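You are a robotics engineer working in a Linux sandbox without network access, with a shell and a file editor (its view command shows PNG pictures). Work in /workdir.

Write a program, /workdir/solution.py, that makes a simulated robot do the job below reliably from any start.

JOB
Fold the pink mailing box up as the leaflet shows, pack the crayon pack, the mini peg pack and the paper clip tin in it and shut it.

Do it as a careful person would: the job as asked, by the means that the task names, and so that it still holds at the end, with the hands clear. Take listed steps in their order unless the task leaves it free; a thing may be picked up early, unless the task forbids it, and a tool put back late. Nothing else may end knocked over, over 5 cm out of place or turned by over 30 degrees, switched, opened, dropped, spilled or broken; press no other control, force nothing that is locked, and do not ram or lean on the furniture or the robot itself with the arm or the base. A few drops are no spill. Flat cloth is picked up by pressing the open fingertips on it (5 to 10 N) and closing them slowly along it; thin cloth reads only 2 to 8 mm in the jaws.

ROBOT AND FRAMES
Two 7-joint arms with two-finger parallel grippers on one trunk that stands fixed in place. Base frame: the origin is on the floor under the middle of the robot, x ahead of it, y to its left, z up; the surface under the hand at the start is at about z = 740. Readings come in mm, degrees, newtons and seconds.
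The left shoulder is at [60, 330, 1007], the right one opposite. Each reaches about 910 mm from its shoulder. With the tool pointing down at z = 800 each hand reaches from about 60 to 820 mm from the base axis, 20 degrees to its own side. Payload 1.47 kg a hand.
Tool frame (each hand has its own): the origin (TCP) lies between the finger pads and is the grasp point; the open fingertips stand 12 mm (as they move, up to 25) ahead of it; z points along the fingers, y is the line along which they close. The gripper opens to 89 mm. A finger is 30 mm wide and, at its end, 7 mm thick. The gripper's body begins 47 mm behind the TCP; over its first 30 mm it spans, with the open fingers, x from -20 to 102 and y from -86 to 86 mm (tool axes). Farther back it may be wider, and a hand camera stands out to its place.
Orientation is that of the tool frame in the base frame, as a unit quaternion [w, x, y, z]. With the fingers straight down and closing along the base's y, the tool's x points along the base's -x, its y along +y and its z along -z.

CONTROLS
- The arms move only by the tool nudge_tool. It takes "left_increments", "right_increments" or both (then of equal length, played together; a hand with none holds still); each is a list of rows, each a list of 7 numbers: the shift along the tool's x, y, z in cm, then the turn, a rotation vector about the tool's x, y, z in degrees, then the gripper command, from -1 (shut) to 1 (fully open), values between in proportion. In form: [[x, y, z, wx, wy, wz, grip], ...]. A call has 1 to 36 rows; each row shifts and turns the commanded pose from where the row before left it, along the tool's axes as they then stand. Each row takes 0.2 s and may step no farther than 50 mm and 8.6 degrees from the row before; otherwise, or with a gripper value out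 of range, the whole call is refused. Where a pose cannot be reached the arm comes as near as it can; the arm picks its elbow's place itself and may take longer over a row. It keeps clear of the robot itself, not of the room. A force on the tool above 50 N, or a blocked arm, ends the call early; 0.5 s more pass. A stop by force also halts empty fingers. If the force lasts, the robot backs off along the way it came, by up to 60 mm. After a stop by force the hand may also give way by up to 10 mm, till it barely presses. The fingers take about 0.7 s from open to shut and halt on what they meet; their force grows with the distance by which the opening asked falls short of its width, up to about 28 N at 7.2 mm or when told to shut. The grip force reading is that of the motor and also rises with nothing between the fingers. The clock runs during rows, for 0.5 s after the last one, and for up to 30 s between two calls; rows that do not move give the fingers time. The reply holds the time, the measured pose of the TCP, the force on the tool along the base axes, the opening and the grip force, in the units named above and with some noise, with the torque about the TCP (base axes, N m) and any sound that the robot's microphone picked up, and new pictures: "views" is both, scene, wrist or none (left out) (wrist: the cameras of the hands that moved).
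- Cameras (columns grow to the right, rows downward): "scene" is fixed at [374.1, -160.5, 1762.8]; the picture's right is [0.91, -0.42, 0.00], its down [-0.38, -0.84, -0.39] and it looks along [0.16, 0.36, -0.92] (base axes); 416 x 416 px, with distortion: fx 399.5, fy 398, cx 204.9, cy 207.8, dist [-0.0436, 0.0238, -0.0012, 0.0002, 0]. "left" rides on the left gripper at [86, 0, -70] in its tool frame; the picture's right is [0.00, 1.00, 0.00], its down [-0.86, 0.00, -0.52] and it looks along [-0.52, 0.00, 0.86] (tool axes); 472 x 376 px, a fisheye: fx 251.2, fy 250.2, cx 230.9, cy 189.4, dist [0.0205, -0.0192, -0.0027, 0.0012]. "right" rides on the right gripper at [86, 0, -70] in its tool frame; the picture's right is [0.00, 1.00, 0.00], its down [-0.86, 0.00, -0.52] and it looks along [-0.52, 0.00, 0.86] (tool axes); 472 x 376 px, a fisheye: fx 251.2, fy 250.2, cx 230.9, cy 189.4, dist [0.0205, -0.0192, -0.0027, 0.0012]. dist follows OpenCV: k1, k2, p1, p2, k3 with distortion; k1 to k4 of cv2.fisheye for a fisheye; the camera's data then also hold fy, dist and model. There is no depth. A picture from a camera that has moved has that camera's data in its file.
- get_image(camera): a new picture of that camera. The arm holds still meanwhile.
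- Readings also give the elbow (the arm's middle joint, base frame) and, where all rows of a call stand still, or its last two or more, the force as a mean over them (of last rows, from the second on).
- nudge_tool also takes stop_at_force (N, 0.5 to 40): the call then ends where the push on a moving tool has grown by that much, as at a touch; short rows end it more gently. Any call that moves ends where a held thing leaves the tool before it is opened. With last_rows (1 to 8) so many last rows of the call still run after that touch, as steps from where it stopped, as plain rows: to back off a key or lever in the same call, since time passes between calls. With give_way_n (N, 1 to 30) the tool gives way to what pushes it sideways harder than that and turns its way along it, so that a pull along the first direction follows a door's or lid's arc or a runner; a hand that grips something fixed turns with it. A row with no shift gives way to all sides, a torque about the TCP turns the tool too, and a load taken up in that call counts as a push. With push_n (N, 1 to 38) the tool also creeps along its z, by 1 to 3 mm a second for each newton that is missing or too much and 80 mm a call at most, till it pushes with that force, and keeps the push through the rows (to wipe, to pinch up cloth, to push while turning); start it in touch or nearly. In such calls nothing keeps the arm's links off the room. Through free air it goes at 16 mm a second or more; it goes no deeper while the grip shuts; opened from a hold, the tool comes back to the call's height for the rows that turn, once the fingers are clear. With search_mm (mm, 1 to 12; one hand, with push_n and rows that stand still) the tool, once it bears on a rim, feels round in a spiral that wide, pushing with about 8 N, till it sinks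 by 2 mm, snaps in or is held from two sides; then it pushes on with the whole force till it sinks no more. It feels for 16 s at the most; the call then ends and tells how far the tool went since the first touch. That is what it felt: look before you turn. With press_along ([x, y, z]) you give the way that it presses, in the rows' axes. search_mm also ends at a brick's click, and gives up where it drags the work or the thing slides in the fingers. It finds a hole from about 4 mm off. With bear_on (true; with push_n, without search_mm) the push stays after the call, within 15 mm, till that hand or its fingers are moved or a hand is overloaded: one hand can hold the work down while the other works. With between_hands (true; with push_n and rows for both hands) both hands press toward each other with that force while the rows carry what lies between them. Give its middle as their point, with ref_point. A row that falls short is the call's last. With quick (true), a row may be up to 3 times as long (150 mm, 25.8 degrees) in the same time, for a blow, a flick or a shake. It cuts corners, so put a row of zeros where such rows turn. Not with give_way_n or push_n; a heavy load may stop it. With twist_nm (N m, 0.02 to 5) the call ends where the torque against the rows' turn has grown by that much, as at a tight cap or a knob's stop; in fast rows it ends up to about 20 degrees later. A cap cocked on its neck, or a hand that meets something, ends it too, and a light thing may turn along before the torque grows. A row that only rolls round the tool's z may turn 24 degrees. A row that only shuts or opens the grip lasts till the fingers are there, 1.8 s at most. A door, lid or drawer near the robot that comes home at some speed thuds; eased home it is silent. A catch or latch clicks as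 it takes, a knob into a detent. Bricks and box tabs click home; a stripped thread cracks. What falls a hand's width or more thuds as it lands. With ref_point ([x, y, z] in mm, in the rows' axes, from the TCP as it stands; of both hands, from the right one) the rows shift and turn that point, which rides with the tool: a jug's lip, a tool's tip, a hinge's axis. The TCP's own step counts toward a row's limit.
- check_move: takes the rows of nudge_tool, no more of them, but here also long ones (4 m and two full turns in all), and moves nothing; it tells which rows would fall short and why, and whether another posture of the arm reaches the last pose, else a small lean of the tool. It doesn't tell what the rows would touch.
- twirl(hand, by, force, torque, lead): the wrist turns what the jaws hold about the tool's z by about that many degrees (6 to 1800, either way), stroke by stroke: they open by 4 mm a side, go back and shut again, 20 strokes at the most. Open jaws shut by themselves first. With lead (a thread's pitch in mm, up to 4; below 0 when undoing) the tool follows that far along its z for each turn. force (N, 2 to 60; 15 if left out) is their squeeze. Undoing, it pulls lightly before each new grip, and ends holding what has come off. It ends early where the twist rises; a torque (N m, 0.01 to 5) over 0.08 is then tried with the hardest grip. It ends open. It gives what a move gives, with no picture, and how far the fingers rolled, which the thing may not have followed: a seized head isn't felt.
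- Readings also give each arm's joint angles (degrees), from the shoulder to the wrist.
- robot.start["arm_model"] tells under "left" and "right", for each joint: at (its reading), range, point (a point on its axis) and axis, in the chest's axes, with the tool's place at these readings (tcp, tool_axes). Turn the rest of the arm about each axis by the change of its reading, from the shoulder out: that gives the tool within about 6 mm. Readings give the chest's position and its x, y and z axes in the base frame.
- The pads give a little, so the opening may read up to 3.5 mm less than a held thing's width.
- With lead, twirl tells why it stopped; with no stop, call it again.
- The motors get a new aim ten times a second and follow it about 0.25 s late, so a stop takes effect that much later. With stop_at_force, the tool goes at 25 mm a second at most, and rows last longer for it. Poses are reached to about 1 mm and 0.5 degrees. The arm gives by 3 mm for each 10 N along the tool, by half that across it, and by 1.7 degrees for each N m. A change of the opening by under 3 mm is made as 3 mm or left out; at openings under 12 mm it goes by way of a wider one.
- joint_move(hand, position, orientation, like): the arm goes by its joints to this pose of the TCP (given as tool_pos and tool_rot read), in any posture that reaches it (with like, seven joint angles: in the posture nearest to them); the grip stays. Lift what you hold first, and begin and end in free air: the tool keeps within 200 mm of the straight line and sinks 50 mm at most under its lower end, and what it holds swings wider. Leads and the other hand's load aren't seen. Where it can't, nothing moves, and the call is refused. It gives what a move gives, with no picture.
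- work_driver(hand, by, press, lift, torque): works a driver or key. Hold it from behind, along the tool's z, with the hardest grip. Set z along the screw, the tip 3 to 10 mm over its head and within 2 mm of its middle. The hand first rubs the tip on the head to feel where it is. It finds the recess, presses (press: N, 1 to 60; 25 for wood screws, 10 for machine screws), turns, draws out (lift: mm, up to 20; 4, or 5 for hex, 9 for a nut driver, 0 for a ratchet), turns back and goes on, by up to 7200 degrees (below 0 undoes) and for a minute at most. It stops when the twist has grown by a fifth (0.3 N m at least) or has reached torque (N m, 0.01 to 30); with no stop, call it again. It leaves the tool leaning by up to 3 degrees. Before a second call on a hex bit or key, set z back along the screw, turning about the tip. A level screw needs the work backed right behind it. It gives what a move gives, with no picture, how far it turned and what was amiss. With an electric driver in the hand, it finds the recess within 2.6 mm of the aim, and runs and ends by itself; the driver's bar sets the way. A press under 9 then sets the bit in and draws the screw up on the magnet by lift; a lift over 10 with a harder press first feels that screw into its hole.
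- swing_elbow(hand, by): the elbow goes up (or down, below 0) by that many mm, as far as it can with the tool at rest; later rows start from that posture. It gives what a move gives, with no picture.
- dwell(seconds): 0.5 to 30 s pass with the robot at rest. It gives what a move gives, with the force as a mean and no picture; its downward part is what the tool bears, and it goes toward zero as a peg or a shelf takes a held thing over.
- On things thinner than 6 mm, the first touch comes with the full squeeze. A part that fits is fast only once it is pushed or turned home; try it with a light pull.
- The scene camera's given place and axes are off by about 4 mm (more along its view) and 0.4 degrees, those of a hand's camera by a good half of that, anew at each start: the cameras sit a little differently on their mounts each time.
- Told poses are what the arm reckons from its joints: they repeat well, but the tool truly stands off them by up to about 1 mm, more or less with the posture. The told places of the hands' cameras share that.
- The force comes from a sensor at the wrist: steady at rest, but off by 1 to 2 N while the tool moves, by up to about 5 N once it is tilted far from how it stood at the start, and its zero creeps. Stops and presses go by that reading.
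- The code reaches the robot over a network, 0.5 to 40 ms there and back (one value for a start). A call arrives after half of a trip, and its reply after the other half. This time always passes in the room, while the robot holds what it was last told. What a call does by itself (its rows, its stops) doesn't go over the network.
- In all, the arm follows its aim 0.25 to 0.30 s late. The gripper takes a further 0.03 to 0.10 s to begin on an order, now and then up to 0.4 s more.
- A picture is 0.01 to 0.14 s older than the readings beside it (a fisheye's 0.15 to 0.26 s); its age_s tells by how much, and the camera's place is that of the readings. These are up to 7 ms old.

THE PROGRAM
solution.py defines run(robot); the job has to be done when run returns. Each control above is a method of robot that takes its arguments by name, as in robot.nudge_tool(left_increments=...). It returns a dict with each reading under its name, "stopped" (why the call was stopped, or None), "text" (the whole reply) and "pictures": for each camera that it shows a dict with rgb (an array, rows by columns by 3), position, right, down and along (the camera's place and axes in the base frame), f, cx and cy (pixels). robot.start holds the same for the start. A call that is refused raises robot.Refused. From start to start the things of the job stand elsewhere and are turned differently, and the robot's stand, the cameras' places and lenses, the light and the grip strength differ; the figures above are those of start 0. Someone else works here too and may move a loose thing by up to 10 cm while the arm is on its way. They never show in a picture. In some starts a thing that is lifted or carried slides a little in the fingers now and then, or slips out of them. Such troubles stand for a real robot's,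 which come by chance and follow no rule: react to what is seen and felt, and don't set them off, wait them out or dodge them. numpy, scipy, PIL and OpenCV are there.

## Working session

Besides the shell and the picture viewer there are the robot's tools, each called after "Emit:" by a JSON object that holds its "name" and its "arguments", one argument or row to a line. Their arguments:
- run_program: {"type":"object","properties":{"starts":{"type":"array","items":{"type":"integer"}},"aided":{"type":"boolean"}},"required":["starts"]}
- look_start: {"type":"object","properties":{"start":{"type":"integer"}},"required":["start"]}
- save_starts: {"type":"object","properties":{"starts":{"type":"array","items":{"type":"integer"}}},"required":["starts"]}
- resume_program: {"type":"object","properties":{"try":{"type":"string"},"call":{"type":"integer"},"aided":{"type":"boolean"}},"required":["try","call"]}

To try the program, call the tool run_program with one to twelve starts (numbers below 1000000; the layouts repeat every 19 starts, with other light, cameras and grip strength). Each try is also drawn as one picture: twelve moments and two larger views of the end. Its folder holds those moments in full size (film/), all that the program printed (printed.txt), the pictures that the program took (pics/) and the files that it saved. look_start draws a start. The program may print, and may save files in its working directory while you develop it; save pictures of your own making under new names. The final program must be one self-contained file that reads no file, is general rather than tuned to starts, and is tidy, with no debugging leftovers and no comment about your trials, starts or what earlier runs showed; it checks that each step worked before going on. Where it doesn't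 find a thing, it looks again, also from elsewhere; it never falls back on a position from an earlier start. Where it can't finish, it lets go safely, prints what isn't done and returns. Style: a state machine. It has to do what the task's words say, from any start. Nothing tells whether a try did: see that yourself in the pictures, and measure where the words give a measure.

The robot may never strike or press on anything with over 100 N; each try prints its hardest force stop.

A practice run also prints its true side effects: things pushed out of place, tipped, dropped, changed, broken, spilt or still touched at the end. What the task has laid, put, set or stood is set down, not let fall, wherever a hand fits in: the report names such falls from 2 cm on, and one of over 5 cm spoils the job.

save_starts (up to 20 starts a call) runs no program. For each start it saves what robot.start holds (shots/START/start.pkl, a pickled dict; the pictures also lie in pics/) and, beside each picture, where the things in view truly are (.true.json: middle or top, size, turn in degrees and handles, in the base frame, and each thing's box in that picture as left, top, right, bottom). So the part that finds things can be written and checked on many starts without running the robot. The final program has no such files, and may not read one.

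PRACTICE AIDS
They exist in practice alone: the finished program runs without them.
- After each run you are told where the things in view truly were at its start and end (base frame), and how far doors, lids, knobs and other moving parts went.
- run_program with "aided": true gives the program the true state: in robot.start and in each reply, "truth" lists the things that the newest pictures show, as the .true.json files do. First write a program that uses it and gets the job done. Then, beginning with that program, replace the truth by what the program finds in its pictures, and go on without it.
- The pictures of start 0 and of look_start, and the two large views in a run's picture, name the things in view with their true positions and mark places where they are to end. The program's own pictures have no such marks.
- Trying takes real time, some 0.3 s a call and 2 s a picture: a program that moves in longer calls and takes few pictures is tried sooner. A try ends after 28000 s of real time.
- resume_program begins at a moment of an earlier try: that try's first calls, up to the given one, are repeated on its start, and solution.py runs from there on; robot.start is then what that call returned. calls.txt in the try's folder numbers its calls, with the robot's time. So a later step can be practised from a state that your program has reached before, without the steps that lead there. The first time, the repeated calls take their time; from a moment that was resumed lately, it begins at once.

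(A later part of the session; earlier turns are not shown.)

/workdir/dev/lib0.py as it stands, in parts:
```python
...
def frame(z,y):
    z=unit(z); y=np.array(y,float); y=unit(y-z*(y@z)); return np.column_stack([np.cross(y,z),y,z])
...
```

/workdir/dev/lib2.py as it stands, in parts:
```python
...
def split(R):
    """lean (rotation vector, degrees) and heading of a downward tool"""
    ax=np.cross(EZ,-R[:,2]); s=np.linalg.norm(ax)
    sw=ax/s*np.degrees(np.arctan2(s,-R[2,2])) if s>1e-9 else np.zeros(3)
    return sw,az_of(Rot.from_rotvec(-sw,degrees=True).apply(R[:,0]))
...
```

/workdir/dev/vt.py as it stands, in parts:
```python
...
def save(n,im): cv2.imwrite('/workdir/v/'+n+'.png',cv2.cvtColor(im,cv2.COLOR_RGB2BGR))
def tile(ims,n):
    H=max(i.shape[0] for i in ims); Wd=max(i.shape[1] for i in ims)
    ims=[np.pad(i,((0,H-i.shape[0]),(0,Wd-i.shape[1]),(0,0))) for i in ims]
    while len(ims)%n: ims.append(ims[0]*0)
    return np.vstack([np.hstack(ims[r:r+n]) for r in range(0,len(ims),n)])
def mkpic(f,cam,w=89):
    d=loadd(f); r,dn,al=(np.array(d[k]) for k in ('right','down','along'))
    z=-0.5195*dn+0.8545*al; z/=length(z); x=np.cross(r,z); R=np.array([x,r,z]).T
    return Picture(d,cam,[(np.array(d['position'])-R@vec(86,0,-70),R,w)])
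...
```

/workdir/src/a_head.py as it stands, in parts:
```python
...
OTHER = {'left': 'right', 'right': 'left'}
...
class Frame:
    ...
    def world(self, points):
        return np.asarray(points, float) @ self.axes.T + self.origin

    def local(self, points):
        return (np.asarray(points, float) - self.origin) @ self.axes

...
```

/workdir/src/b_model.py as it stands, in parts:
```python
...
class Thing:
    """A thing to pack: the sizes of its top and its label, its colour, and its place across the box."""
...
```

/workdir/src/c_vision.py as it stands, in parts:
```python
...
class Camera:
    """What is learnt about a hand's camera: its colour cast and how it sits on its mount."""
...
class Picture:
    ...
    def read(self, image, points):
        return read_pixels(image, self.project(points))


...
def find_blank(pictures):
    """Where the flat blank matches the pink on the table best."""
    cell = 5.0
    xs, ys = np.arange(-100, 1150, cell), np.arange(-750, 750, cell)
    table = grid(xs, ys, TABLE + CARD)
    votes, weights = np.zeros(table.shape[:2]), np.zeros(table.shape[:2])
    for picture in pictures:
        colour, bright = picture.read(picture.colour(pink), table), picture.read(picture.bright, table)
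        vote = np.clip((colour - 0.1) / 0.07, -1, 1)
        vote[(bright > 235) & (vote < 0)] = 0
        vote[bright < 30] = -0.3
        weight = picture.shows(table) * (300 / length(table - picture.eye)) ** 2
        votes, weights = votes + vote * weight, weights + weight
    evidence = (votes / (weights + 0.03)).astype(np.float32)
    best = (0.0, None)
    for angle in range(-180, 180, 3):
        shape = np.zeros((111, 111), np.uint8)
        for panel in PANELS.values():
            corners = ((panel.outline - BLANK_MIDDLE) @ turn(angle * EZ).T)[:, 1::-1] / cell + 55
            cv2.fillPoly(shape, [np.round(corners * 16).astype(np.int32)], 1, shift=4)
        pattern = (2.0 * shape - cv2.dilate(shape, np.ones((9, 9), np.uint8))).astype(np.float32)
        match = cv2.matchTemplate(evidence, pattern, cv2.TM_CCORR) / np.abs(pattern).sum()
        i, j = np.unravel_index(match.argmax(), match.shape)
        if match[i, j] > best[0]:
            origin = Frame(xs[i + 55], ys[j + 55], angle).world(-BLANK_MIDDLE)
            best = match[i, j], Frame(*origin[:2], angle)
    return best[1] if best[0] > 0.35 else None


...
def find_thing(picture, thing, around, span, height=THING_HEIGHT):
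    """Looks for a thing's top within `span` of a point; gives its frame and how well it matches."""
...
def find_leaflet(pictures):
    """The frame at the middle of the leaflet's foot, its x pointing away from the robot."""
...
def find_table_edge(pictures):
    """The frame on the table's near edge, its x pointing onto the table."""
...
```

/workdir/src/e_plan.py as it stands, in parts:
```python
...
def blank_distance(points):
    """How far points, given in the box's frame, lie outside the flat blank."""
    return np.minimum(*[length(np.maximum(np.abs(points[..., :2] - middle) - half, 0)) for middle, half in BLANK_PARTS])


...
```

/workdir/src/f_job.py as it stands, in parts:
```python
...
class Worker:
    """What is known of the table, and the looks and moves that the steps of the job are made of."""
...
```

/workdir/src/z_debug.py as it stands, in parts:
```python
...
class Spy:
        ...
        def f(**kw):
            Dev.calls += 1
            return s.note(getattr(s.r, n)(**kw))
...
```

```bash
        """Moves a thing to a spot within easy reach that these frames of the blank leave free."""
        def choose():
            rolls = range(0, 360, 30) if thing.round else range(0, 360, 90 if thing.size[0] < 70 else 180)
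            grasps = plan_grasps(thing, self.relief(5, thing), rolls, range(-36, 37, 6), thing.floor)
            if not grasps:
                raise Trouble('there is no way to grip the %s' % thing.name)
            return grasps[0]

        grasp = self.pick_up(thing, choose)
        others = [other for other in self.things if other is not thing]
        spot = plan_parking(thing, grasp.hand, others, frames, self.leaflet, self.edge)
        goal = Frame(*spot[:2], thing.frame.angle)
        self.carry(grasp, goal, 25)
        self.set_down(grasp, goal, 0)

    def let_go(self):
        """Sets down what is carried, frees both hands and takes them up."""
        if self.carried:
            hand = self.carried.hand
            if self.arms.width(hand) > self.carried.width - 5:
                self.arms.shift(hand, (TABLE + 20 - self.arms.aim[hand][0][2]) * EZ, step=4, stop_at_force=3)
            self.release(self.carried)
        for hand in sorted(OTHER, key=lambda each: each in self.holds):
            if hand not in self.holds and 1.5 < self.arms.width(hand) < 25:
                self.arms.grip(hand, 36)
            self.arms.shift(hand, max(TABLE + 110 - self.arms.aim[hand][0][2], 0) * EZ, step=10)
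        self.holds.clear()


# -------------------------------------------------------------------------------- state machine

class Job(Worker):
    """Each state is a method: it does one step, checks it, and names the state that follows."""

    def survey(self):
        pictures = []
        for view in VIEWS:
            pictures += self.overview(view)
            (leaflet, seen), (edge, sharp), box = find_leaflet(pictures), find_table_edge(pictures), find_blank(pictures)
            if box and seen > 0.05 and sharp > 0.2 and self.spot_things(pictures, self.things):
                self.box, self.leaflet, self.edge = box, leaflet, edge
                self.measure(pictures, searches=(14, 7, 3))
                return 'fold_first_side'
        raise Trouble('the blank, the leaflet or a thing to pack is not to be seen')

    def work_place(self):
        """Where the box is folded: with room for the fingers toward the table's edge and the leaflet."""
        nearest = max(self.edge.world((0, y, 0))[0] for y in (-250, 250)) + 160
        farthest = self.leaflet.world(LEAFLET_FOOTPRINT)[:, 0].min() - 185
        return Frame(max(min(460, farthest), nearest), -40, WORK_ANGLE)

    def fold_first_side(self):
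        ease_left, fold, (point, rot) = plan_first_side(self.box, self.relief(10, self.box), self.edge)
        holder, planned_for = OTHER[fold.hand], self.box
        self.travel(holder, *pressing(self.box, vec(*point) + 110 * EZ, rot), 89)
        self.measure([self.arms.look(hand) for hand in OTHER], searches=(12, 6, 3))
        self.hold(holder, point, rot)
        view = fold.hinge + 70 * fold.panel.out + 140 * EZ, downward(lean_and_roll(fold.steep)[1])
        self.travel(fold.hand, *self.box.pose(*view), 89)
        self.measure([self.arms.look(hand) for hand in OTHER])
        self.bend(fold, SIDE_BEND, 6)
        self.travel(fold.hand, *self.box.pose(*view), 89)
        self.measure([self.arms.look(hand) for hand in OTHER], [fold.name])
        self.need(fold.name, 65)
        self.rest(fold.hand)
        return 'drag_blank'

    def drag_blank(self):
        arms, goal = self.arms, self.work_place()
        self.measure(self.search_things(self.things), searches=(12, 6, 3))
        sign = max((1, -1), key=lambda s: self.angles.get(side(s), 0))
        there = length(self.box.origin - goal.origin) < 12 and abs(wrap(self.box.angle - goal.angle)) < 5
        hand, roll, frames, count = plan_drag(self.box, goal, sign, self.leaflet, self.things, self.edge)
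        for thing in self.things:
            gaps = [blank_distance(frame.local(thing.frame.origin)) - thing.radius for frame in frames]
            if gaps[-1] < 25 or (not there and min(gaps) < min(12, gaps[0] - 1)):
                self.put_aside(thing, frames)
                return 'drag_blank'
        if there:
            return 'calibrate'

        def pinch(frame, y=HALF_WIDTH, z=PINCH_HEIGHT):
            return frame.pose((0, sign * y, z), downward(roll), (0, 0, tip(0)))

        self.travel(hand, *pinch(self.box, 30, 130), 89)
        self.measure([arms.look(each) for each in OTHER])
        self.travel(hand, *pinch(self.box, HALF_WIDTH + 8), 50)
        arms.move(hand, [(*pinch(self.box), 0)])
        if not 1 < arms.grip(hand, 0) < 7:
            raise Trouble('the side is not between the fingers')
        arms.arrive(hand, [pinch(frame) for frame in frames[1:count]], step=18, angle=5)
        arms.grip(hand, 44)
        self.box = frames[count - 1]
        return 'drag_blank'

    def calibrate(self):
        """Learns how the cameras sit on the hands, from views of the blank with the wrists turned."""
        pictures = []
        for hand, x in ((FRONT_HAND, 50), (BACK_HAND, -150)):
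            for shift, roll, z in ((0, OWN_ROLL[hand], 110), (-50, 90, 130), (0, 90 + (OWN_ROLL[hand] - 90) / 2, 240)):
                self.travel(hand, *self.box.pose((x, shift, z), downward(roll)), 89)
                pictures.append(self.arms.look(hand))
            self.rest(hand)
        self.measure(pictures, cameras=list(self.arms.cameras.values()))
        return 'fold_sides'

    def fold_sides(self):
        for sign in (1, -1):
            if self.angles.get(side(sign), 0) < 72:
                self.hold(BACK_HAND, (-35, -25 * sign, CARD), downward(180, 180, 18))
                self.inspect(FRONT_HAND, 130)
                self.bend(Fold(FRONT_HAND, side(sign), 30, 0), SIDE_BEND, 6)
                self.inspect(FRONT_HAND, 130, [side(sign)])
                self.need(side(sign), 70)
        return 'fold_front_ears'

    def fold_ears(self, end):
        hand = FRONT_HAND if end > 0 else BACK_HAND
        self.rest(hand)
        self.hold(OTHER[hand], (-34 * end, 0, CARD), downward(OWN_ROLL[OTHER[hand]], 90 + 90 * end, 20))
        self.inspect(hand, 130 * end)
        for sign in (1, -1):
            if self.angles.get(ear(end, sign), 0) < 72:
                self.bend_ear(end, sign, 150)
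                self.inspect(hand, 130 * end, [ear(end, sign)])
                self.need(ear(end, sign), 70)

    def fold_front_ears(self):
        self.fold_ears(1)
        return 'fold_back_ears'

    def fold_back_ears(self):
        self.fold_ears(-1)
        return 'raise_front'

    def hold_from_behind(self):
        if BACK_HAND not in self.holds:
            self.rest(FRONT_HAND)
        self.hold(BACK_HAND, (-34, 0, CARD), downward(180, 180, 25))
        self.inspect(FRONT_HAND, 130)

    def raise_front(self):
        """Stands the sides upright, then lifts the front wall by the inner wall's edge."""
        arms, hand = self.arms, FRONT_HAND
        self.hold_from_behind()
        for sign in (1, -1):
            outside, upright, off = (self.box.pose((0, sign * y, 36), downward(0), (0, 0, tip(0))) for y in (120, 98, 110))
            self.travel(hand, *outside, 0)
            arms.move(hand, [upright, STILL, off], step=6)
            self.angles[side(sign)] = 86
        self.inspect(hand, 130)
        fold, wall = Fold(hand, 'inner wall', 0, 90), PANELS['front wall']
        self.scoop(fold, 58, 13)

        def lifting(front, inner):
            ray = wall.ray(front + inner)
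            edge = wall.hinge + 60 * wall.ray(front) + 50.5 * ray + CARD / 2 * wall.ray(front + inner - 90)
            return fold.at(self.box, edge + 16 * (fold.slanted[:, 2] if front + inner < 66 else -ray))

        way = [lifting(0, 30), lifting(8, 38), lifting(16, 45)] + [lifting(a, 50) for a in steps(16, 88, 9)]
        arms.move(hand, way, step=8)
        arms.wait(3)
        away = [fold.at(self.box, vec(135, 0, z)) for z in (100, 125)]
        arms.move(hand, [lifting(angle, 50) for angle in (70, 55, 40)] + away, step=12)
        self.angles.update({'front wall': 50, 'wall top': 15, 'inner wall': 25})
        self.inspect(hand, 150, ['front wall'], 190)
        self.need('front wall', 30)
        return 'roll_front'

    def roll_front(self):
        """Rolls the inner wall over the ears, pinches the double wall and presses its tabs home."""
        arms, hand, box = self.arms, FRONT_HAND, self.box

        def inner_finger(x, z, width, lean=15):
            rot = downward(90, 0, lean)
            return *box.pose((x, 28, z), rot, fingertip(rot, width, -EX)), width

        self.travel(hand, *inner_finger(140, 78, 66))
        sweep = [inner_finger(x, z, 66) for x, z in ((112, 80), (85, 88), (60, 86), (44, 76), (34, 64), (31, 54))]
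        arms.move(hand, sweep + [inner_finger(31, 54, width) for width in (60, 54, 48, 42)], step=8)
        way = []
        for angle in range(20, 91, 10):
            radius, lean = np.interp(angle, (10, 50), (31, 33)), np.interp(angle, (10, 60), (15, 0))
            x, z = 62 - radius * cos(angle) - 1.5 * sin(angle), 59 - radius * sin(angle) + 1.5 * cos(angle)
            way += [inner_finger(x, z, max(13, (70.5 - x) / cos(lean)), lean)] * 2
        arms.move(hand, way, step=4)
        arms.move(hand, [box.pose((EAR_HINGE, 28, 20), downward(90, 90, 20), (0, 0, tip(0)))], angle=5)
        arms.grip(hand, 8)
        rot = downward(180, -150, 22)
        top, rot = box.pose((63, -42, 62), rot, (0, 0, tip(0)))
        self.holds.clear()
        arms.move(BACK_HAND, [box.pose((-40, -10, 75), downward(180, 180, 25), (0, 0, tip(0))), (top + 12 * EZ, rot)])
        arms.move(BACK_HAND, [(top - 10 * EZ, rot)], step=3, stop_at_force=3)
        arms.shift(hand, -3 * EZ)
        for force in (8, 14, 20, 26, 32, 38):
            arms.push(BACK_HAND, [STILL] * 4, force, -EZ, bear_on=True)
            if 'click' in arms.reply['text']:
                break
        arms.move(BACK_HAND, [(top + 25 * EZ, rot), (box.world((-50, -40, 135)), rot)])
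        arms.grip(hand, 40)
        self.angles.update({'front wall': 90, 'wall top': 90, 'inner wall': 90})
        self.rest(BACK_HAND)
        self.inspect(hand, 110, ['front wall'])
        self.need('front wall', 82)
        return 'fold_wings'

    def fold_wings(self):
        self.hold(FRONT_HAND, (-145, 0, CARD), downward(0, 0, 18))
        self.inspect(BACK_HAND, -290)
        for sign in (1, -1):
            if self.angles.get(wing(sign), 0) < 82:
                self.bend(Fold(BACK_HAND, wing(sign), -203, 180), 152, 6)
                self.inspect(BACK_HAND, -290, [wing(sign)])
                self.need(wing(sign), 78)
        self.bend(Fold(BACK_HAND, 'flap', 0, 90), 92, 0.5)
        self.inspect(BACK_HAND, -290, ['flap'])
        self.need('flap', 30)
        return 'raise_back'

    def hold_front_wall(self):
        rot = downward(90, 0, 55)
        self.hold(FRONT_HAND, (EAR_HINGE, 0, RIM + 0.5), rot, 18)

    def raise_back(self):
        """Lifts the lid by its flap till the back wall stands, so that its crease stays open."""
        arms, hand, wall = self.arms, BACK_HAND, PANELS['back wall']
        self.hold_front_wall()
        self.inspect(hand, -290)

        def pose(angle):
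            rot = downward(90, 0, np.interp(angle, (0, 88), (-30, 42)))
            return self.box.pose(wall.hinge + (WALL + LID) * wall.ray(angle), rot, (0, 0, 47))

        position, rot = pose(0)
        self.travel(hand, position - 35 * rot[:, 2], rot, 26)
        arms.move(hand, [(position, rot)])
        if not 1 < arms.grip(hand, 0) < 7:
            raise Trouble('the flap is not between the fingers')
        arms.move(hand, [pose(angle) for angle in steps(0, 88, 8)], step=20)
        arms.wait(2)
        arms.move(hand, [pose(angle) for angle in steps(88, 50, 10)], step=20)
        arms.grip(hand, 40)
        arms.shift(hand, -50 * arms.aim[hand][1][:, 2])
        self.angles['back wall'] = 50
        self.rest(hand)
        self.inspect(FRONT_HAND, 90, ['back wall'])
        self.need('back wall', 30)
        return 'pack'

    def packed(self, thing):
        spots = self.box.local(thing.frame.world(thing.top))[:, :2]
        return bool((spots > LOW).all() and (spots < HIGH).all())

    def pack(self):
        """Sets the things side by side in the box; the widest grip, on the crayon pack, comes first."""
        thing = next((thing for thing in self.things if not self.packed(thing)), None)
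        if thing is None:
            return 'shut_lid'

        def berth(grasp):
            roll = OWN_ROLL[FRONT_HAND] if grasp.roll % 180 == 0 and not thing.round else 90
            return Frame(*self.box.world((-3, thing.berth, 0))[:2], self.box.angle + roll - grasp.roll)

        def grasps():
            rolls = range(0, 360, 30) if thing.round else (0, 180) if thing.size[0] > 70 else (90, 270)
            return plan_grasps(thing, self.relief(5, thing), rolls, [0], thing.floor)

        if not grasps():
            self.put_aside(thing, [self.box])
            return 'pack'
        self.rest(OTHER[grasps()[0].hand])
        grasp = self.pick_up(thing, lambda: grasps()[0])
        self.carry(grasp, berth(grasp), RIM + 12)
        self.set_down(grasp, berth(grasp), CARD)
        if not self.packed(thing):
            raise Trouble('the %s does not lie well in the box' % thing.name)
        return 'pack'

    def shut_lid(self):
        arms, wall, slanted = self.arms, PANELS['back wall'], downward(90, 180, 40)
        self.rest(BACK_HAND)
        self.inspect(FRONT_HAND, 90)
        self.hold_front_wall()
        box = self.box

        def pushing(point, width):
            return *box.pose(point, slanted, (0, width / 2 + 6.2, tip(width))), width

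        def raising(angle):
            edge = wall.hinge + (WALL + LID) * wall.ray(angle) + CARD / 2 * wall.ray(angle - 90)
            return pushing(edge + 20 * (slanted[:, 2] if angle < 50 else -wall.ray(angle)), 0)

        def lowering(angle, radius, width):
            return pushing(vec(-HALF_DEPTH, 0, 55) + radius * wall.ray(90 + angle) + CARD / 2 * wall.ray(angle), width)

        def straddling(gape):
            x, slope = -70 + 70 * cos(40), np.tan(np.radians(gape))
            z = 55 + CARD / 2 / cos(gape) + (x + HALF_DEPTH) * slope
            return box.pose((x, 0, z), slanted, (0, 35, tip(70)))

        self.travel(BACK_HAND, *pushing(vec(-240, 0, 120), 0))
        arms.move(BACK_HAND, [pushing(vec(-215, 0, 75), 0)])
        arms.move(BACK_HAND, [raising(angle) for angle in (35, 45, 55, 65, 75, 85, 90)], step=20)
        arms.move(BACK_HAND, [lowering(*stage) for stage in (
            (8, 95, 0), (16, 85, 0), (22, 75, 20), (28, 70, 45), (34, 66, 70), (40, 66, 70), (46, 64, 70),
            (52, 62, 70), (58, 60, 70))], step=10)
        self.holds.clear()
        start = arms.aim[FRONT_HAND][0]
        arms.arrive(FRONT_HAND, [(start + 6 * EZ, None), STILL, (start + box.axes @ vec(70, 0, 15), None),
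                                 (*box.pose((140, 0, 100), downward(0), (-15, 0, tip(40))), 40)])
        arms.move(BACK_HAND, [straddling(30), straddling(26)], step=6)
        crease = vec(-HALF_DEPTH, 0, 55) + LID * vec(cos(26), 0, sin(26))

        def tucking(angle, off=0):
            edge = crease + FLAP * vec(cos(angle), 0, -sin(angle)) + CARD / 2 * vec(sin(angle), 0, cos(angle))
            return box.pose((edge[0] + off, 0, max(58.5, edge[2] - 9)), downward(0), (-15, 0, tip(40)))

        arms.move(FRONT_HAND, [tucking(10, 12), tucking(10)], step=20)
        tucked = np.degrees(np.arccos((55 - crease[0]) / FLAP))
        arms.move(FRONT_HAND, [tucking(angle) for angle in steps(10, tucked, 8)], step=5)
        arms.move(BACK_HAND, [straddling(gape) for gape in (22, 18, 14)], step=3)
        arms.shift(FRONT_HAND, box.axes @ vec(40, 0, 3), step=10)
        arms.move(BACK_HAND, [straddling(gape) for gape in (8, 3)], step=3)
        arms.shift(BACK_HAND, -6 * EZ, step=2, stop_at_force=15)
        arms.wait(6)
        arms.shift(BACK_HAND, box.axes @ vec(-2, 0, 12), step=2)
        arms.shift(BACK_HAND, box.axes @ vec(-20, 0, 70), step=10)
        self.angles.update({'back wall': 90, 'lid': 90, 'flap': 88})
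        self.inspect(FRONT_HAND, 130, ['lid'])
        self.need('lid', 85)
        return 'finish'

    def finish(self):
        for hand in OTHER:
            self.rest(hand)
        print('The box is folded, packed and shut.')


def run(robot):
    job, state, failures = Job(robot), 'survey', {}
    while state:
        try:
            state = getattr(job, state)()
        except (Trouble, robot.Refused) as trouble:
            failures[state] = failures.get(state, 0) + 1
            print('%s: %s' % (state, trouble))
            job.let_go()
            return
E
cat > src/z_debug.py <<'E'


# ======== development harness (not part of the final program)
import pickle, time, traceback
np.set_printoptions(precision=1, suppress=True, linewidth=200)
TN = {'right side': side(1), 'left side': side(-1), 'right front ear': ear(1, 1), 'left front ear': ear(1, -1), 'right back ear': ear(-1, 1),
      'left back ear': ear(-1, -1), 'right lid wing': wing(1), 'left lid wing': wing(-1), 'lid flap': 'flap', 'lid': 'lid', 'back wall': 'back wall',
      'front wall': 'front wall', 'wall top': 'wall top', 'inner wall': 'inner wall'}
def ab(n): return ''.join(w[0] for w in n.split()).upper() + (n[-2] if n[-1] == '1' else '')
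class Dev:
    truth = {}; fresh = set(); calls = 0; dumps = 0; job = None; log = None; clock = 0; state = ''
def say(*a, loud=False):
    line = ' '.join(str(x) for x in (Dev.calls, *a))
    open('log.txt', 'a').write(line + '\n')
    if loud: print(line)
class Spy:
    def __init__(s, r):
        s.r = r; s.start = r.start; s.Refused = r.Refused; s.note(r.start)
    def note(s, rep):
        Dev.clock = rep.get('clock', Dev.clock)
        if rep.get('truth'):
            Dev.fresh = set()
            for t in rep['truth']:
                n = t['name'].replace('pink mailing box ', ''); Dev.truth[n] = t; Dev.fresh.add(n)
        for l in rep['text'].split('\n'):
            if 'heard' in l: say('   ', l[:80])
        if rep.get('stopped') and 'as was asked' not in rep['stopped']: say('    STOP', rep['stopped'][:110], loud='left the tool' not in rep['stopped'])
        return rep
    def __getattr__(s, n):
        def f(**kw):
            Dev.calls += 1
            return s.note(getattr(s.r, n)(**kw))
        return f
def true_box():
    T = Dev.truth; t = T['pink mailing box']; c = vec(*t['centre'][:2]); th = t['yaw'] - 90
    ref = {'right side': (0, 86.5), 'left side': (0, -86.5), 'back wall': (-66.5, 0), 'front wall': (66.5, 0)}
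    if abs(T.get('back wall', {}).get('now', 9)) < 1.5:
        ref['lid'] = (-120, 0)
        if abs(T.get('lid', {}).get('now', 9)) < 1.5: ref['lid flap'] = (-242, 0)
    P = [(ref[n], T[n]['pivot'][:2]) for n in ref if n in Dev.fresh] + [((0, 0), c)]
    if len(P) >= 3:
        A = np.array([p[0] for p in P], float); Q = np.array([p[1] for p in P], float); a = A - A.mean(0); q = Q - Q.mean(0)
        th = np.degrees(np.arctan2((a[:, 0] * q[:, 1] - a[:, 1] * q[:, 0]).sum(), (a * q).sum()))
        c = Q.mean(0) - turn(th * EZ)[:2, :2] @ A.mean(0)
    return Frame(*c, th), {TN[n]: T[n]['now'] for n in TN if n in T}
def tangles(): return ' '.join('%s=%.0f' % (ab(n), a) for n, a in true_box()[1].items() if abs(a) > 1.5)
def pack_pic(p):
    return dict(data={k: (np.asarray(v) if k == 'rgb' else v) for k, v in p.data.items()}, hands=p.hands, mount=p.camera.mount.copy(), white=p.camera.white, cam=id(p.camera))
_pi = Picture.__init__
def _pinit(s, data, camera, hands):
    _pi(s, data, camera, hands); s.hands = hands
Picture.__init__ = _pinit
_measure = Worker.measure
def measure(s, pictures, changed=(), *a, **kw):
    before = (*s.box.origin[:2], s.box.angle), dict(s.angles); pics = [pack_pic(p) for p in pictures]; err = None
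    try: _measure(s, pictures, changed, *a, **kw)
    except Trouble as e: err = e
    Dev.dumps += 1
    if 'pink mailing box' in Dev.truth:
        tb, ta = true_box()
        if DUMP: pickle.dump(dict(pics=pics, before=before, changed=changed, state=Dev.state, box=(*tb.origin[:2], tb.angle), angles=ta), open('m%02d.pkl' % Dev.dumps, 'wb'))
        e = np.r_[tb.local(s.box.origin)[:2], wrap(s.box.angle - tb.angle)]
        bad = ['%s %.0f/%.0f' % (ab(n), s.angles.get(n, 0), v) for n, v in ta.items() if abs(s.angles.get(n, 0) - v) > 4 or n in changed]
        say(' m%02d' % Dev.dumps, 'err', e, 'moved', Frame(*before[0]).local(tb.origin)[:2], '%.1f' % wrap(tb.angle - before[0][2]), *bad, err or '')
        if CHEAT:
            s.box = tb; s.angles = {n: v for n, v in ta.items() if abs(v) > 3 or n in s.angles}; return
    else:
        if DUMP: pickle.dump(dict(pics=pics, before=before, changed=changed, state=Dev.state, box=(*s.box.origin[:2], s.box.angle), angles=dict(s.angles)), open('m%02d.pkl' % Dev.dumps, 'wb'))
        say(' m%02d' % Dev.dumps, s.box.origin[:2], '%.1f' % s.box.angle, *['%s=%.0f' % (ab(n), v) for n, v in s.angles.items()], err or '')
    if err: raise err
Worker.measure = measure
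_cl = Worker.close_look
def close_look(s, hand, thing, *a, **kw):
    r = _cl(s, hand, thing, *a, **kw)
    if thing.name in Dev.fresh:
        t = Dev.truth[thing.name]
        say('  look', thing.name[:6], 'miss %.0f' % r, 'err', thing.frame.origin[:2] - t['centre'][:2], 0 if thing.round else round(wrap(thing.frame.angle - t['yaw'], 180)), 'in box', s.box.local(vec(*t['centre'])), 'tilt', t['tilt'])
    return r
Worker.close_look = close_look
_move = Arms.move
def move(s, hand, way, step=48, angle=8.4, **kw):
    tr = s.divide(hand, way, step, angle); o = OTHER[hand]; B = (*s.pose(o), s.width(o))
    near = [x for x in tr[::3] + tr[-1:] if length(x[0] - B[0]) < 200]
    if near and GAPS:
        g = min(hand_gap(x, B) for x in near)
        if g < 8: say('    GAP', hand, round(g))
    r = _move(s, hand, way, step, angle, **kw)
    off = length(s.pose(hand)[0] - tr[-1][0])
    if VERBOSE or (off > 6 and not r and 'push_n' not in kw) or (length(s.force(hand)) > 20 and 'push_n' not in kw):
        b = Dev.job.box or Frame(0, 0, 0)
        say('    ', hand[0], b.local(s.pose(hand)[0]), 'off %.0f' % off, 'F', s.force(hand) @ b.axes, 'w', s.width(hand), tangles() if VERBOSE and 'pink mailing box' in Dev.truth else '')
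    return r
Arms.move = move
def save_state(job):
    d = dict(box=job.box and (*job.box.origin[:2], job.box.angle), leaflet=job.leaflet and (*job.leaflet.origin[:2], job.leaflet.angle), edge=job.edge and (*job.edge.origin[:2], job.edge.angle),
             angles=job.angles, holds=job.holds, things=[(t.frame and (*t.frame.origin[:2], t.frame.angle), t.floor) for t in job.things],
             cams={h: (c.mount.tolist(), None if c.white is None else c.white.tolist()) for h, c in job.arms.cameras.items()},
             widths={h: job.arms.aim[h][2] for h in OTHER}, state=Dev.state, calls=Dev.calls, truth=Dev.truth)
    pickle.dump(d, open('s%03d.pkl' % Dev.calls, 'wb'))
def load_state(job, d):
    job.box, job.leaflet, job.edge = (Frame(*d[k]) if d[k] else None for k in ('box', 'leaflet', 'edge')); job.angles = d['angles']; job.holds = d['holds']
    for t, (f, fl) in zip(job.things, d['things']): t.frame, t.floor = f and Frame(*f), fl
    for h, (m, w) in d['cams'].items():
        job.arms.cameras[h].mount = np.array(m); job.arms.cameras[h].white = w and np.array(w, np.float32); job.arms.aim[h] = (*job.arms.aim[h][:2], d['widths'][h])
    Dev.calls = d['calls']; Dev.truth = {**d['truth'], **Dev.truth}
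class Halt(Exception): pass
def wrap_state(name):
    f = getattr(Job, name)
    def g(s):
        if RESUME and Dev.job is None:
            Dev.job = s; load_state(s, RESUME); return RESUME['state']
        Dev.job = s; Dev.state = name
        if name == STOP_AT: raise Halt
        if DUMP: save_state(s)
        say('==', name, 't=%d' % Dev.clock, tangles() if 'pink mailing box' in Dev.truth else '')
        try: return f(s)
        except Trouble as e:
            say('TROUBLE', name, e, loud=True)
            if HALT_ON_TROUBLE: raise Halt
            raise
    setattr(Job, name, g)
for _n in STATES: wrap_state(_n)
_run = run
def run(robot):
    try: _run(Spy(robot))
    except Halt: pass
    say('END', Dev.state, 't=%d' % Dev.clock, tangles() if 'pink mailing box' in Dev.truth else '', loud=True)
E
cat > mk.py <<'E'
#!/usr/bin/env python3
"""mk.py [final] [KEY=value ...] [resume=run/sNNN] [extra=file]"""
import sys,pickle,py_compile,re
src=''.join(open('/workdir/src/%s.py'%f).read().rstrip('\n')+'\n\n\n' for f in ('a_head','b_model','c_vision','d_arms','e_plan','f_job')).rstrip('\n')+'\n'
if 'final' not in sys.argv:
    o=dict(CHEAT=0,DUMP=1,GAPS=1,VERBOSE=0,STOP_AT=None,HALT_ON_TROUBLE=0,RESUME=None); extra=''
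    for a in sys.argv[1:]:
        k,v=a.split('=',1)
        if k=='resume': o['RESUME']=pickle.load(open('/workdir/runs/%s.pkl'%v,'rb'))
        elif k=='extra': extra+=open('/workdir/dev/'+v).read()
        else: o[k]=int(v) if v.isdigit() else v
    o['STATES']=sorted(set(re.findall(r"return '(\w+)'",src))|{'survey'})
    src+=''.join('%s = %s\n'%(k,re.sub(r'np\.float64\(([^)]*)\)',r'\1',repr(v))) for k,v in o.items())+extra+open('/workdir/src/z_debug.py').read()
open('/workdir/solution.py','w').write(src); py_compile.compile('/workdir/solution.py',doraise=True); print('built',len(src.split('\n')))
E
chmod +x mk.py
python3 - <<'E'
s=open('/workdir/src/c_vision.py').read()
a=s.index('def crease_angle'); b=s.index('def find_thing')
s=s[:a]+'''def crease_angle(pictures, frame, angles, name, low=0, high=110):
    """The fold angle at which a panel's edges stand out best."""
    def strength(angle):
        places, drops = place_panels(frame, {**angles, name: angle}), [[]]
        for picture in pictures:
            _, _, pixels, normals = card_edges(picture, places, family(name))
            if len(pixels):
                drops.append(pink_drop(picture, pixels, normals, vec(-1, 0, 1)).mean(1))
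        drops = np.concatenate(drops)
        return np.clip(drops, -0.2, 0.2).sum() / (len(drops) + 5)

    return float(max(np.arange(low, high + 1, 2.0), key=strength))


'''+s[b:]
open('/workdir/src/c_vision.py','w').write(s)
s=open('/workdir/dev/vt.py').read()
s=s.replace("('a_head','b_model','c_vision')","('a_head','b_model','c_vision','d_arms','e_plan','f_job')")
open('/workdir/dev/vt.py','w').write(s)
E
./mk.py CHEAT=1 HALT_ON_TROUBLE=1
cat > dev/pt.py <<'E'
exec(open('vt.py').read()); exec(open('lay.py').read().split('\n',1)[1].split('if __name')[0])
class W(Job):
    def __init__(s): s.angles={}; s.things=[Thing('crayon pack',(92,44),(82,31),teal,4),Thing('mini peg pack',(62,40),(55,28.5),yellow,51),Thing('paper clip tin',(48,48),(40,40),purple,-47)]
ims=[]
for k in range(19):
    T=layout(k); j=W(); b=T['pink mailing box']; j.box=Frame(*b['centre'][:2],b['yaw']-90)
    for t in j.things: t.frame=Frame(*T[t.name]['centre'][:2],T[t.name]['yaw'])
    L=T.get('box leaflet'); j.leaflet=Frame(*(vec(*L['centre'])-96.5*heading(L['yaw']+90))[:2],L['yaw']+90) if L else Frame(min(j.box.origin[0]+230,860),50,0)
    j.edge=Frame(min(330,j.box.origin[0]-270),0,0)
    t0=time.time(); sc,fold,hold=plan_first_side(j.box,j.relief(10,j.box),j.edge); t1=time.time()
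    sg=1 if '+' in fold.name else -1; goal=j.work_place()
    hand,roll,frames,count=plan_drag(j.box,goal,sg,j.leaflet,j.things,j.edge); t2=time.time()
    gaps=[[blank_distance(f.local(t.frame.origin))-t.radius for f in frames] for t in j.things]
    mv=[t for t,g in zip(j.things,gaps) if g[-1]<25 or min(g)<min(12,g[0]-1)]
    print(k,'L' if L else '-','%.0f'%sc,fold.hand,fold.name,fold.hinge[0],vec(*hold[0][:2]),'|',hand,roll,round(frames[-1].angle-frames[0].angle),count-len(frames),goal.origin[0],[t.name[:3] for t in mv],vec(t1-t0,t2-t1),
      [(lambda g:g and g[0].lean)(plan_grasps(t,j.relief(5,t),range(0,360,30) if t.round else range(0,360,90 if t.size[0]<70 else 180),range(-36,37,6),0)) for t in j.things])
    im=np.full((200,240,3),255,np.uint8); px=lambda p:(np.stack([600-p[...,1],1100-p[...,0]],-1)/5).astype(np.int32)
    for f,c in [(f,(200,200,255)) for f in frames]+[(frames[0],(255,100,150)),(frames[-1],(0,0,200))]:
        for p in PANELS.values(): cv2.polylines(im,[px(f.world(p.outline))],True,c)
    for p in px(j.leaflet.world(LEAFLET_FOOTPRINT)): cv2.circle(im,tuple(map(int,p)),1,(0,0,0),-1)
    for t in j.things:
        for p in px(t.frame.world(t.top)): im[p[1],p[0]]=(0,150,0)
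        if t in mv:
            h='left' if t.frame.origin[1]>60 else 'right'; s=plan_parking(t,h,[o for o in j.things if o is not t],frames,j.leaflet,j.edge)
            cv2.line(im,tuple(map(int,px(t.frame.origin))),tuple(map(int,px(s))),(255,0,0)); t.frame=Frame(*s[:2],0)
    cv2.putText(im,str(k),(3,14),0,.5,(0,0,0)); ims.append(im)
save('a',tile(ims,5))
E
cd dev; python3 pt.py
```

```text
built 1553
0 - 78 right side-1 -21.213203435596427 [24.7 42.7] | left 0 -63 0 460.0 ['cra', 'pap'] [0.3 0.2] [0, 0, 0]
1 L 79 right side-1 -21.213203435596427 [24.7 42.7] | left 0 -84 0 460.0 [] [0.3 0.2] [0, 0, 24]
2 - 78 right side-1 21.213203435596423 [-24.7  42.7] | right 180 -7 0 463.0 [] [0.2 0.1] [0, [], 24]
3 - 79 left side+1 -21.213203435596427 [ 24.7 -42.7] | left 0 -92 0 465.0 ['min'] [0.2 0.2] [0, 0, 0]
4 - 78 right side-1 -21.213203435596427 [24.7 42.7] | left 0 -58 0 460.0 ['pap'] [0.3 0.2] [0, [], 0]
5 - 74 left side+1 -21.213203435596427 [ 24.7 -42.7] | left 0 -75 0 490.0 ['min', 'pap'] [0.3 0.2] [12, 0, 0]
6 - 68 right side-1 -30.0 [35. 25.] | left 180 223 0 460.0 ['cra', 'min'] [0.2 0.9] [6, 0, 0]
7 - 78 right side-1 -21.213203435596427 [24.7 42.7] | left 0 -101 0 490.0 [] [0.2 0.3] [[], 0, 0]
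8 - 76 left side+1 -1.83697019872103e-15 [  0. -50.] | left 0 -114 0 473.0 ['min'] [0.2 0.3] [24, 0, 0]
9 - 79 right side-1 -21.213203435596427 [24.7 42.7] | left 0 -83 0 460.0 ['cra'] [0.2 0.2] [0, 0, 6]
10 - 76 right side+1 -1.83697019872103e-15 [  0. -50.] | right 180 148 0 460.0 ['cra', 'pap'] [0.2 0.7] [0, 0, 0]
11 - 78 right side-1 -21.213203435596427 [24.7 42.7] | left 0 -88 0 460.0 ['cra', 'min'] [0.2 0.2] [0, 0, 0]
12 - 77 right side-1 21.213203435596423 [-24.7  42.7] | left 0 -23 0 460.0 [] [0.2 0.1] [0, 0, 6]
13 - 79 left side+1 -21.213203435596427 [ 24.7 -42.7] | right 0 -107 0 460.0 ['cra'] [0.2 0.2] [0, 36, []]
14 - 72 right side-1 -21.213203435596427 [24.7 42.7] | left 0 -102 0 490.0 ['cra'] [0.2 0.2] [0, 0, 0]
15 - 64 right side-1 -21.213203435596427 [24.7 42.7] | left 0 -84 0 484.0 ['cra'] [0.2 0.2] [0, 0, 6]
16 - 76 right side-1 -1.83697019872103e-15 [ 0. 50.] | left 0 -37 0 460.0 ['cra'] [0.2 0.2] [0, 6, 0]
17 - 55 left side-1 -30.0 [35. 25.] | left 0 -4 0 485.0 ['cra'] [0.1 0.1] [0, 0, 36]
18 - 71 right side-1 21.213203435596423 [-24.7  42.7] | left 0 -12 0 490.0 ['cra', 'pap'] [0.1 0.1] [0, 0, 0]
```

View /workdir/v/a.png

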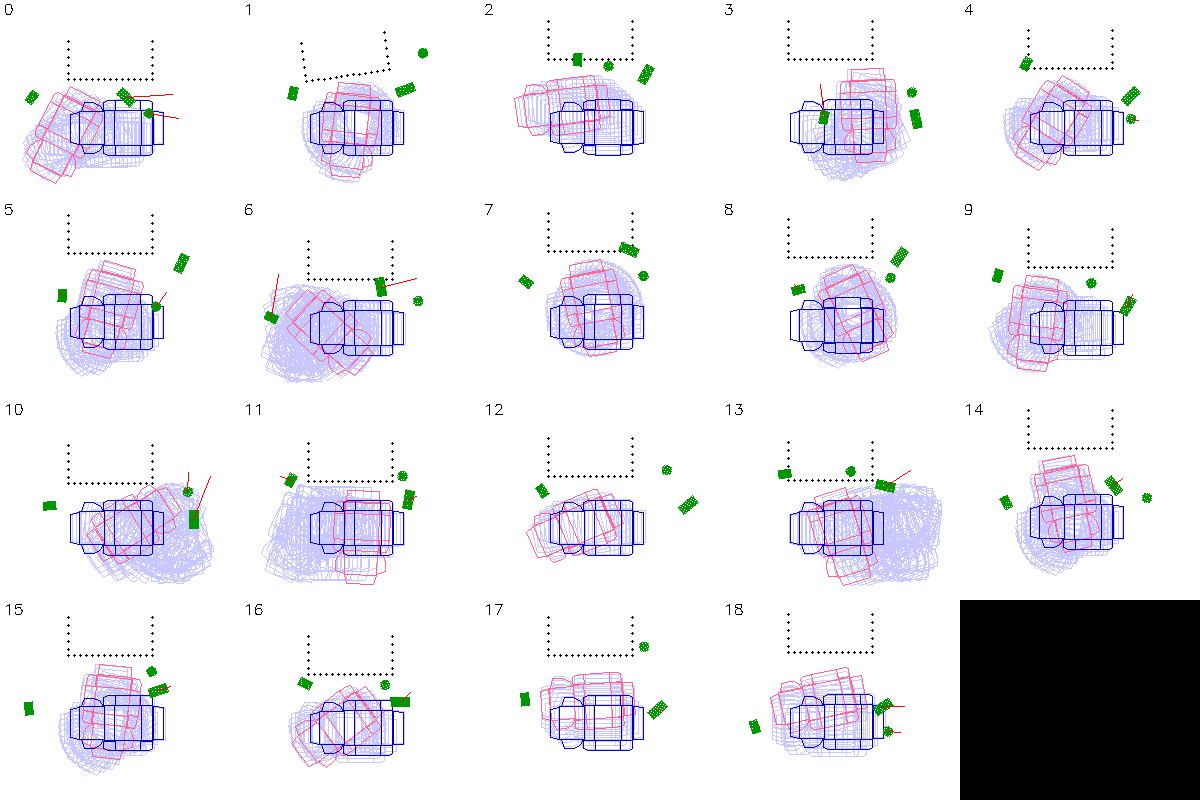

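```bash
cd /workdir; python3 - <<'E'
s=open('src/f_job.py').read()
s=s.replace("gaps = [blank_distance(frame.local(thing.frame.origin)) - thing.radius for frame in frames]","gaps = [blank_distance(frame.local(thing.frame.world(thing.top))).min() for frame in frames]")
s=s.replace("if gaps[-1] < 25 or (not there and min(gaps) < min(12, gaps[0] - 1)):","if gaps[-1] < 22 or (not there and min(gaps) < min(10, gaps[0] - 1)):")
open('src/f_job.py','w').write(s)
E
./mk.py CHEAT=1 HALT_ON_TROUBLE=1
```

```text
built 1553
```

Emit:
{"name": "run_program", "arguments": {
  "starts": [1,11],
  "aided": true
}}

```text
start 1: the program ran to its end; ended at 31 s after 18 calls; force stops 0; side effects: none; picture: runs/037_start1/film.png
truly, at the start (base frame, mm): pink mailing box middle [503.0, 45.0, 741.0], turned 84.0 degrees; crayon pack middle [651.0, -227.0, 748.0], turned 111.0 degrees; pink mailing box inside top [501.0, 45.0, 743.0], turned 84.0 degrees; mini peg pack middle [633.0, 335.0, 748.0], turned -12.0 degrees; paper clip tin middle [834.0, -315.0, 748.0], turned -79.0 degrees; pink mailing box right front ear middle [607.0, 147.0, 741.0], turned to -0.0 degrees (shut 90.0, open 0.0); pink mailing box right side middle [515.0, 157.0, 741.0], turned to -0.0 degrees (shut 90.0, open 0.0); box leaflet middle [817.0, 74.0, 873.0], turned -82.0 degrees; pink mailing box front wall middle [596.0, 35.0, 741.0], turned to -0.0 degrees (shut 90.0, open 0.0); pink mailing box wall top middle [625.0, 32.0, 741.0], turned to -0.0 degrees (shut 90.0, open 0.0); pink mailing box right back ear middle [423.0, 167.0, 741.0], turned to 0.0 degrees (shut 90.0, open 0.0); pink mailing box inner wall middle [655.0, 28.0, 741.0], turned to -0.0 degrees (shut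 90.0, open 0.0); pink mailing box back wall middle [410.0, 55.0, 741.0], turned to -0.0 degrees (shut 90.0, open 0.0); pink mailing box right lid wing middle [331.0, 166.0, 741.0], turned to 0.0 degrees (shut 90.0, open 0.0); pink mailing box left front ear middle [583.0, -77.0, 741.0], turned to -0.0 degrees (shut 90.0, open 0.0); pink mailing box left back ear middle [399.0, -58.0, 741.0], turned to 0.0 degrees (shut 90.0, open 0.0)
truly, at the end (base frame, mm): pink mailing box middle [503.0, 45.0, 741.0], turned 84.0 degrees; crayon pack middle [651.0, -227.0, 748.0], turned 111.0 degrees; pink mailing box inside top [501.0, 45.0, 743.0], turned 84.0 degrees; mini peg pack middle [633.0, 335.0, 748.0], turned -12.0 degrees; paper clip tin middle [834.0, -315.0, 748.0], turned -79.0 degrees; pink mailing box right lid wing middle [331.0, 166.0, 741.0], turned to 0.0 degrees (shut 90.0, open 0.0); pink mailing box right back ear middle [423.0, 167.0, 741.0], turned to 0.0 degrees (shut 90.0, open 0.0)
truly, parts that move: pink mailing box right front ear turns from 90 (shut) to 0 (open) degrees: -0 at the start, -0 to -0 on the way, -0 at the end; pink mailing box right side turns from 90 (shut) to 0 (open) degrees: -0 at the start, -0 to -0 on the way, -0 at the end; pink mailing box front wall turns from 90 (shut) to 0 (open) degrees: -0 at the start, -0 to -0 on the way, -0 at the end; pink mailing box wall top turns from 90 (shut) to 0 (open) degrees: -0 at the start, -0 to -0 on the way, -0 at the end; pink mailing box right back ear turns from 90 (shut) to 0 (open) degrees: 0 at the start, 0 to 0 on the way, 0 at the end; pink mailing box inner wall turns from 90 (shut) to 0 (open) degrees: -0 at the start, -0 to -0 on the way, -0 at the end; pink mailing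 box back wall turns from 90 (shut) to 0 (open) degrees: -0 at the start, -0 to -0 on the way, -0 at the end; pink mailing box right lid wing turns from 90 (shut) to 0 (open) degrees: 0 at the start, 0 to 0 on the way, 0 at the end
18 TROUBLE survey the blank, the leaflet or a thing to pack is not to be seen
18 END survey t=31

start 11: the program ran to its end; ended at 28 s after 18 calls; force stops 0; side effects: none; picture: runs/037_start11/film.png
truly, at the start (base frame, mm): pink mailing box middle [465.0, -10.0, 741.0], turned 88.0 degrees; crayon pack middle [601.0, -243.0, 748.0], turned 169.0 degrees; pink mailing box inside top [463.0, -10.0, 743.0], turned 88.0 degrees; mini peg pack middle [699.0, 345.0, 748.0], turned 152.0 degrees; paper clip tin middle [719.0, -213.0, 748.0], turned 115.0 degrees; pink mailing box right side middle [469.0, 103.0, 741.0], turned to -0.0 degrees (shut 90.0, open 0.0); pink mailing box right back ear middle [377.0, 106.0, 741.0], turned to 0.0 degrees (shut 90.0, open 0.0); pink mailing box left side middle [461.0, -123.0, 741.0], turned to -0.0 degrees (shut 90.0, open 0.0); pink mailing box right front ear middle [561.0, 100.0, 741.0], turned to -0.0 degrees (shut 90.0, open 0.0); pink mailing box left back ear middle [368.0, -119.0, 741.0], turned to 0.0 degrees (shut 90.0, open 0.0); pink mailing box back wall middle [372.0, -6.0, 741.0], turned to -0.0 degrees (shut 90.0, open 0.0); pink mailing box right lid wing middle [284.0, 98.0, 741.0], turned to 0.0 degrees (shut 90.0, open 0.0); pink mailing box left front ear middle [553.0, -126.0, 741.0], turned to -0.0 degrees (shut 90.0, open 0.0); pink mailing box front wall middle [558.0, -13.0, 741.0], turned to -0.0 degrees (shut 90.0, open 0.0); pink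 mailing box left lid wing middle [277.0, -105.0, 741.0], turned to 0.0 degrees (shut 90.0, open 0.0); pink mailing box wall top middle [588.0, -14.0, 741.0], turned to -0.0 degrees (shut 90.0, open 0.0)
truly, at the end (base frame, mm): pink mailing box middle [465.0, -10.0, 741.0], turned 88.0 degrees; crayon pack middle [601.0, -243.0, 748.0], turned 169.0 degrees; pink mailing box inside top [463.0, -10.0, 743.0], turned 88.0 degrees; mini peg pack middle [699.0, 345.0, 748.0], turned 152.0 degrees; paper clip tin middle [719.0, -213.0, 748.0], turned 115.0 degrees
truly, parts that move: pink mailing box right side turns from 90 (shut) to 0 (open) degrees: -0 at the start, -0 to -0 on the way, -0 at the end; pink mailing box right back ear turns from 90 (shut) to 0 (open) degrees: 0 at the start, 0 to 0 on the way, 0 at the end; pink mailing box left side turns from 90 (shut) to 0 (open) degrees: -0 at the start, -0 to -0 on the way, -0 at the end; pink mailing box right front ear turns from 90 (shut) to 0 (open) degrees: -0 at the start, -0 to -0 on the way, -0 at the end; pink mailing box left back ear turns from 90 (shut) to 0 (open) degrees: 0 at the start, 0 to 0 on the way, 0 at the end; pink mailing box back wall turns from 90 (shut) to 0 (open) degrees: -0 at the start, -0 to -0 on the way, -0 at the end; pink mailing box right lid wing turns from 90 (shut) to 0 (open) degrees: 0 at the start, 0 to 0 on the way, 0 at the end; pink mailing box left front ear turns from 90 (shut) to 0 (open) degrees: -0 at the start, -0 to -0 on the way, -0 at the end
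18 TROUBLE survey the blank, the leaflet or a thing to pack is not to be seen
18 END survey t=28
```

```bash
cd /workdir/dev; cat > t.py <<'E'
exec(open('vt.py').read())
TH=Worker.__init__
ims=[]
for k in (1,11):
    fs=sorted(glob.glob(f'/workdir/runs/037_start{k}/pics/*.png'))[3:]; cams={h:Camera() for h in OTHER}
    P=[mkpic(f,cams[f.split('_')[-1][:-4]]) for f in fs]
    print([f[-13:] for f in fs]); print(find_leaflet(P[:2])[1],find_table_edge(P[:2])[1],find_blank(P[:2]))
    for th in [Thing('crayon pack',(92,44),(82,31),teal,4),Thing('mini peg pack',(62,40),(55,28.5),yellow,51),Thing('paper clip tin',(48,48),(40,40),purple,-47)]:
        print(th.name,[(lambda f,s:(f and f.origin[:2],round(s,2)))(*find_thing(p,th,(550,0),600)) for p in P[:4]])
    ims+=[p.data['rgb'] for p in P[:2]]
save('a',tile(ims,4)[::2,::2])
E
python3 t.py; ls ../runs/037_start1
```

```text
['/007_left.png', '008_right.png', '/014_left.png', '015_right.png', '/021_left.png', '022_right.png']
0.13496454926669213 0.9319790690033524 None
crayon pack [(array([ 650., -220.]), 0.37), (array([ 650. , -227.5]), 0.54), (array([ 652.5, -222.5]), 0.46), (array([ 650. , -227.5]), 0.63)]
mini peg pack [(array([632.5, 335. ]), 0.65), (array([  85., -495.]), 0.14), (array([632.5, 332.5]), 0.6), (array([632.5, 325. ]), 0.18)]
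paper clip tin [(array([245.,  85.]), 0.03), (array([ 832.5, -315. ]), 0.57), (array([ 95. , 272.5]), 0.04), (array([ 832.5, -315. ]), 0.63)]
['/007_left.png', '008_right.png', '/014_left.png', '015_right.png', '/021_left.png', '022_right.png']
0.11425183699939226 0.7785574109465988 None
crayon pack [(array([ 600., -230.]), 0.22), (array([ 602.5, -242.5]), 0.6), (array([ 602.5, -232.5]), 0.31), (array([ 602.5, -242.5]), 0.65)]
mini peg pack [(array([697.5, 347.5]), 0.6), (array([  77.5, -487.5]), 0.13), (array([697.5, 345. ]), 0.57), (array([690. , 342.5]), 0.1)]
paper clip tin [(array([210.,  85.]), 0.06), (array([ 720., -210.]), 0.62), (array([ 717.5, -205. ]), 0.56), (array([ 720., -210.]), 0.63)]
calls.txt
film
film.png
log.txt
pics
printed.txt
s000.pkl
solution.py
```

```bash
cd /workdir/dev; cat > t.py <<'E'
src=open('vt.py').read(); exec(src)
exec(open('/workdir/src/c_vision.py').read().replace("return best[1] if best[0] > 0.35 else None","return best, evidence"))
ims=[]
for d in ('037_start1','037_start11','036_start19'):
    fs=sorted(glob.glob(f'/workdir/runs/{d}/pics/*.png'))[3:]; cams={h:Camera() for h in OTHER}
    P=[mkpic(f,cams[f.split('_')[-1][:-4]]) for f in fs[:2]]
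    b,e=find_blank(P); print(b[0],b[1].origin,b[1].angle)
    ims+=[cv2.resize(p.data['rgb'],(314,250)) for p in P]+[np.repeat(((e+1)*127).astype(np.uint8)[::-1,::-1,None],3,2)]
save('a',tile(ims,3))
E
python3 t.py
```

```text
0.2879191 [520.  35. 740.] 0.0
0.29000387 [465. -10. 740.] 0.0
0.40942767 [486.1 260.  740. ] -33.0
```

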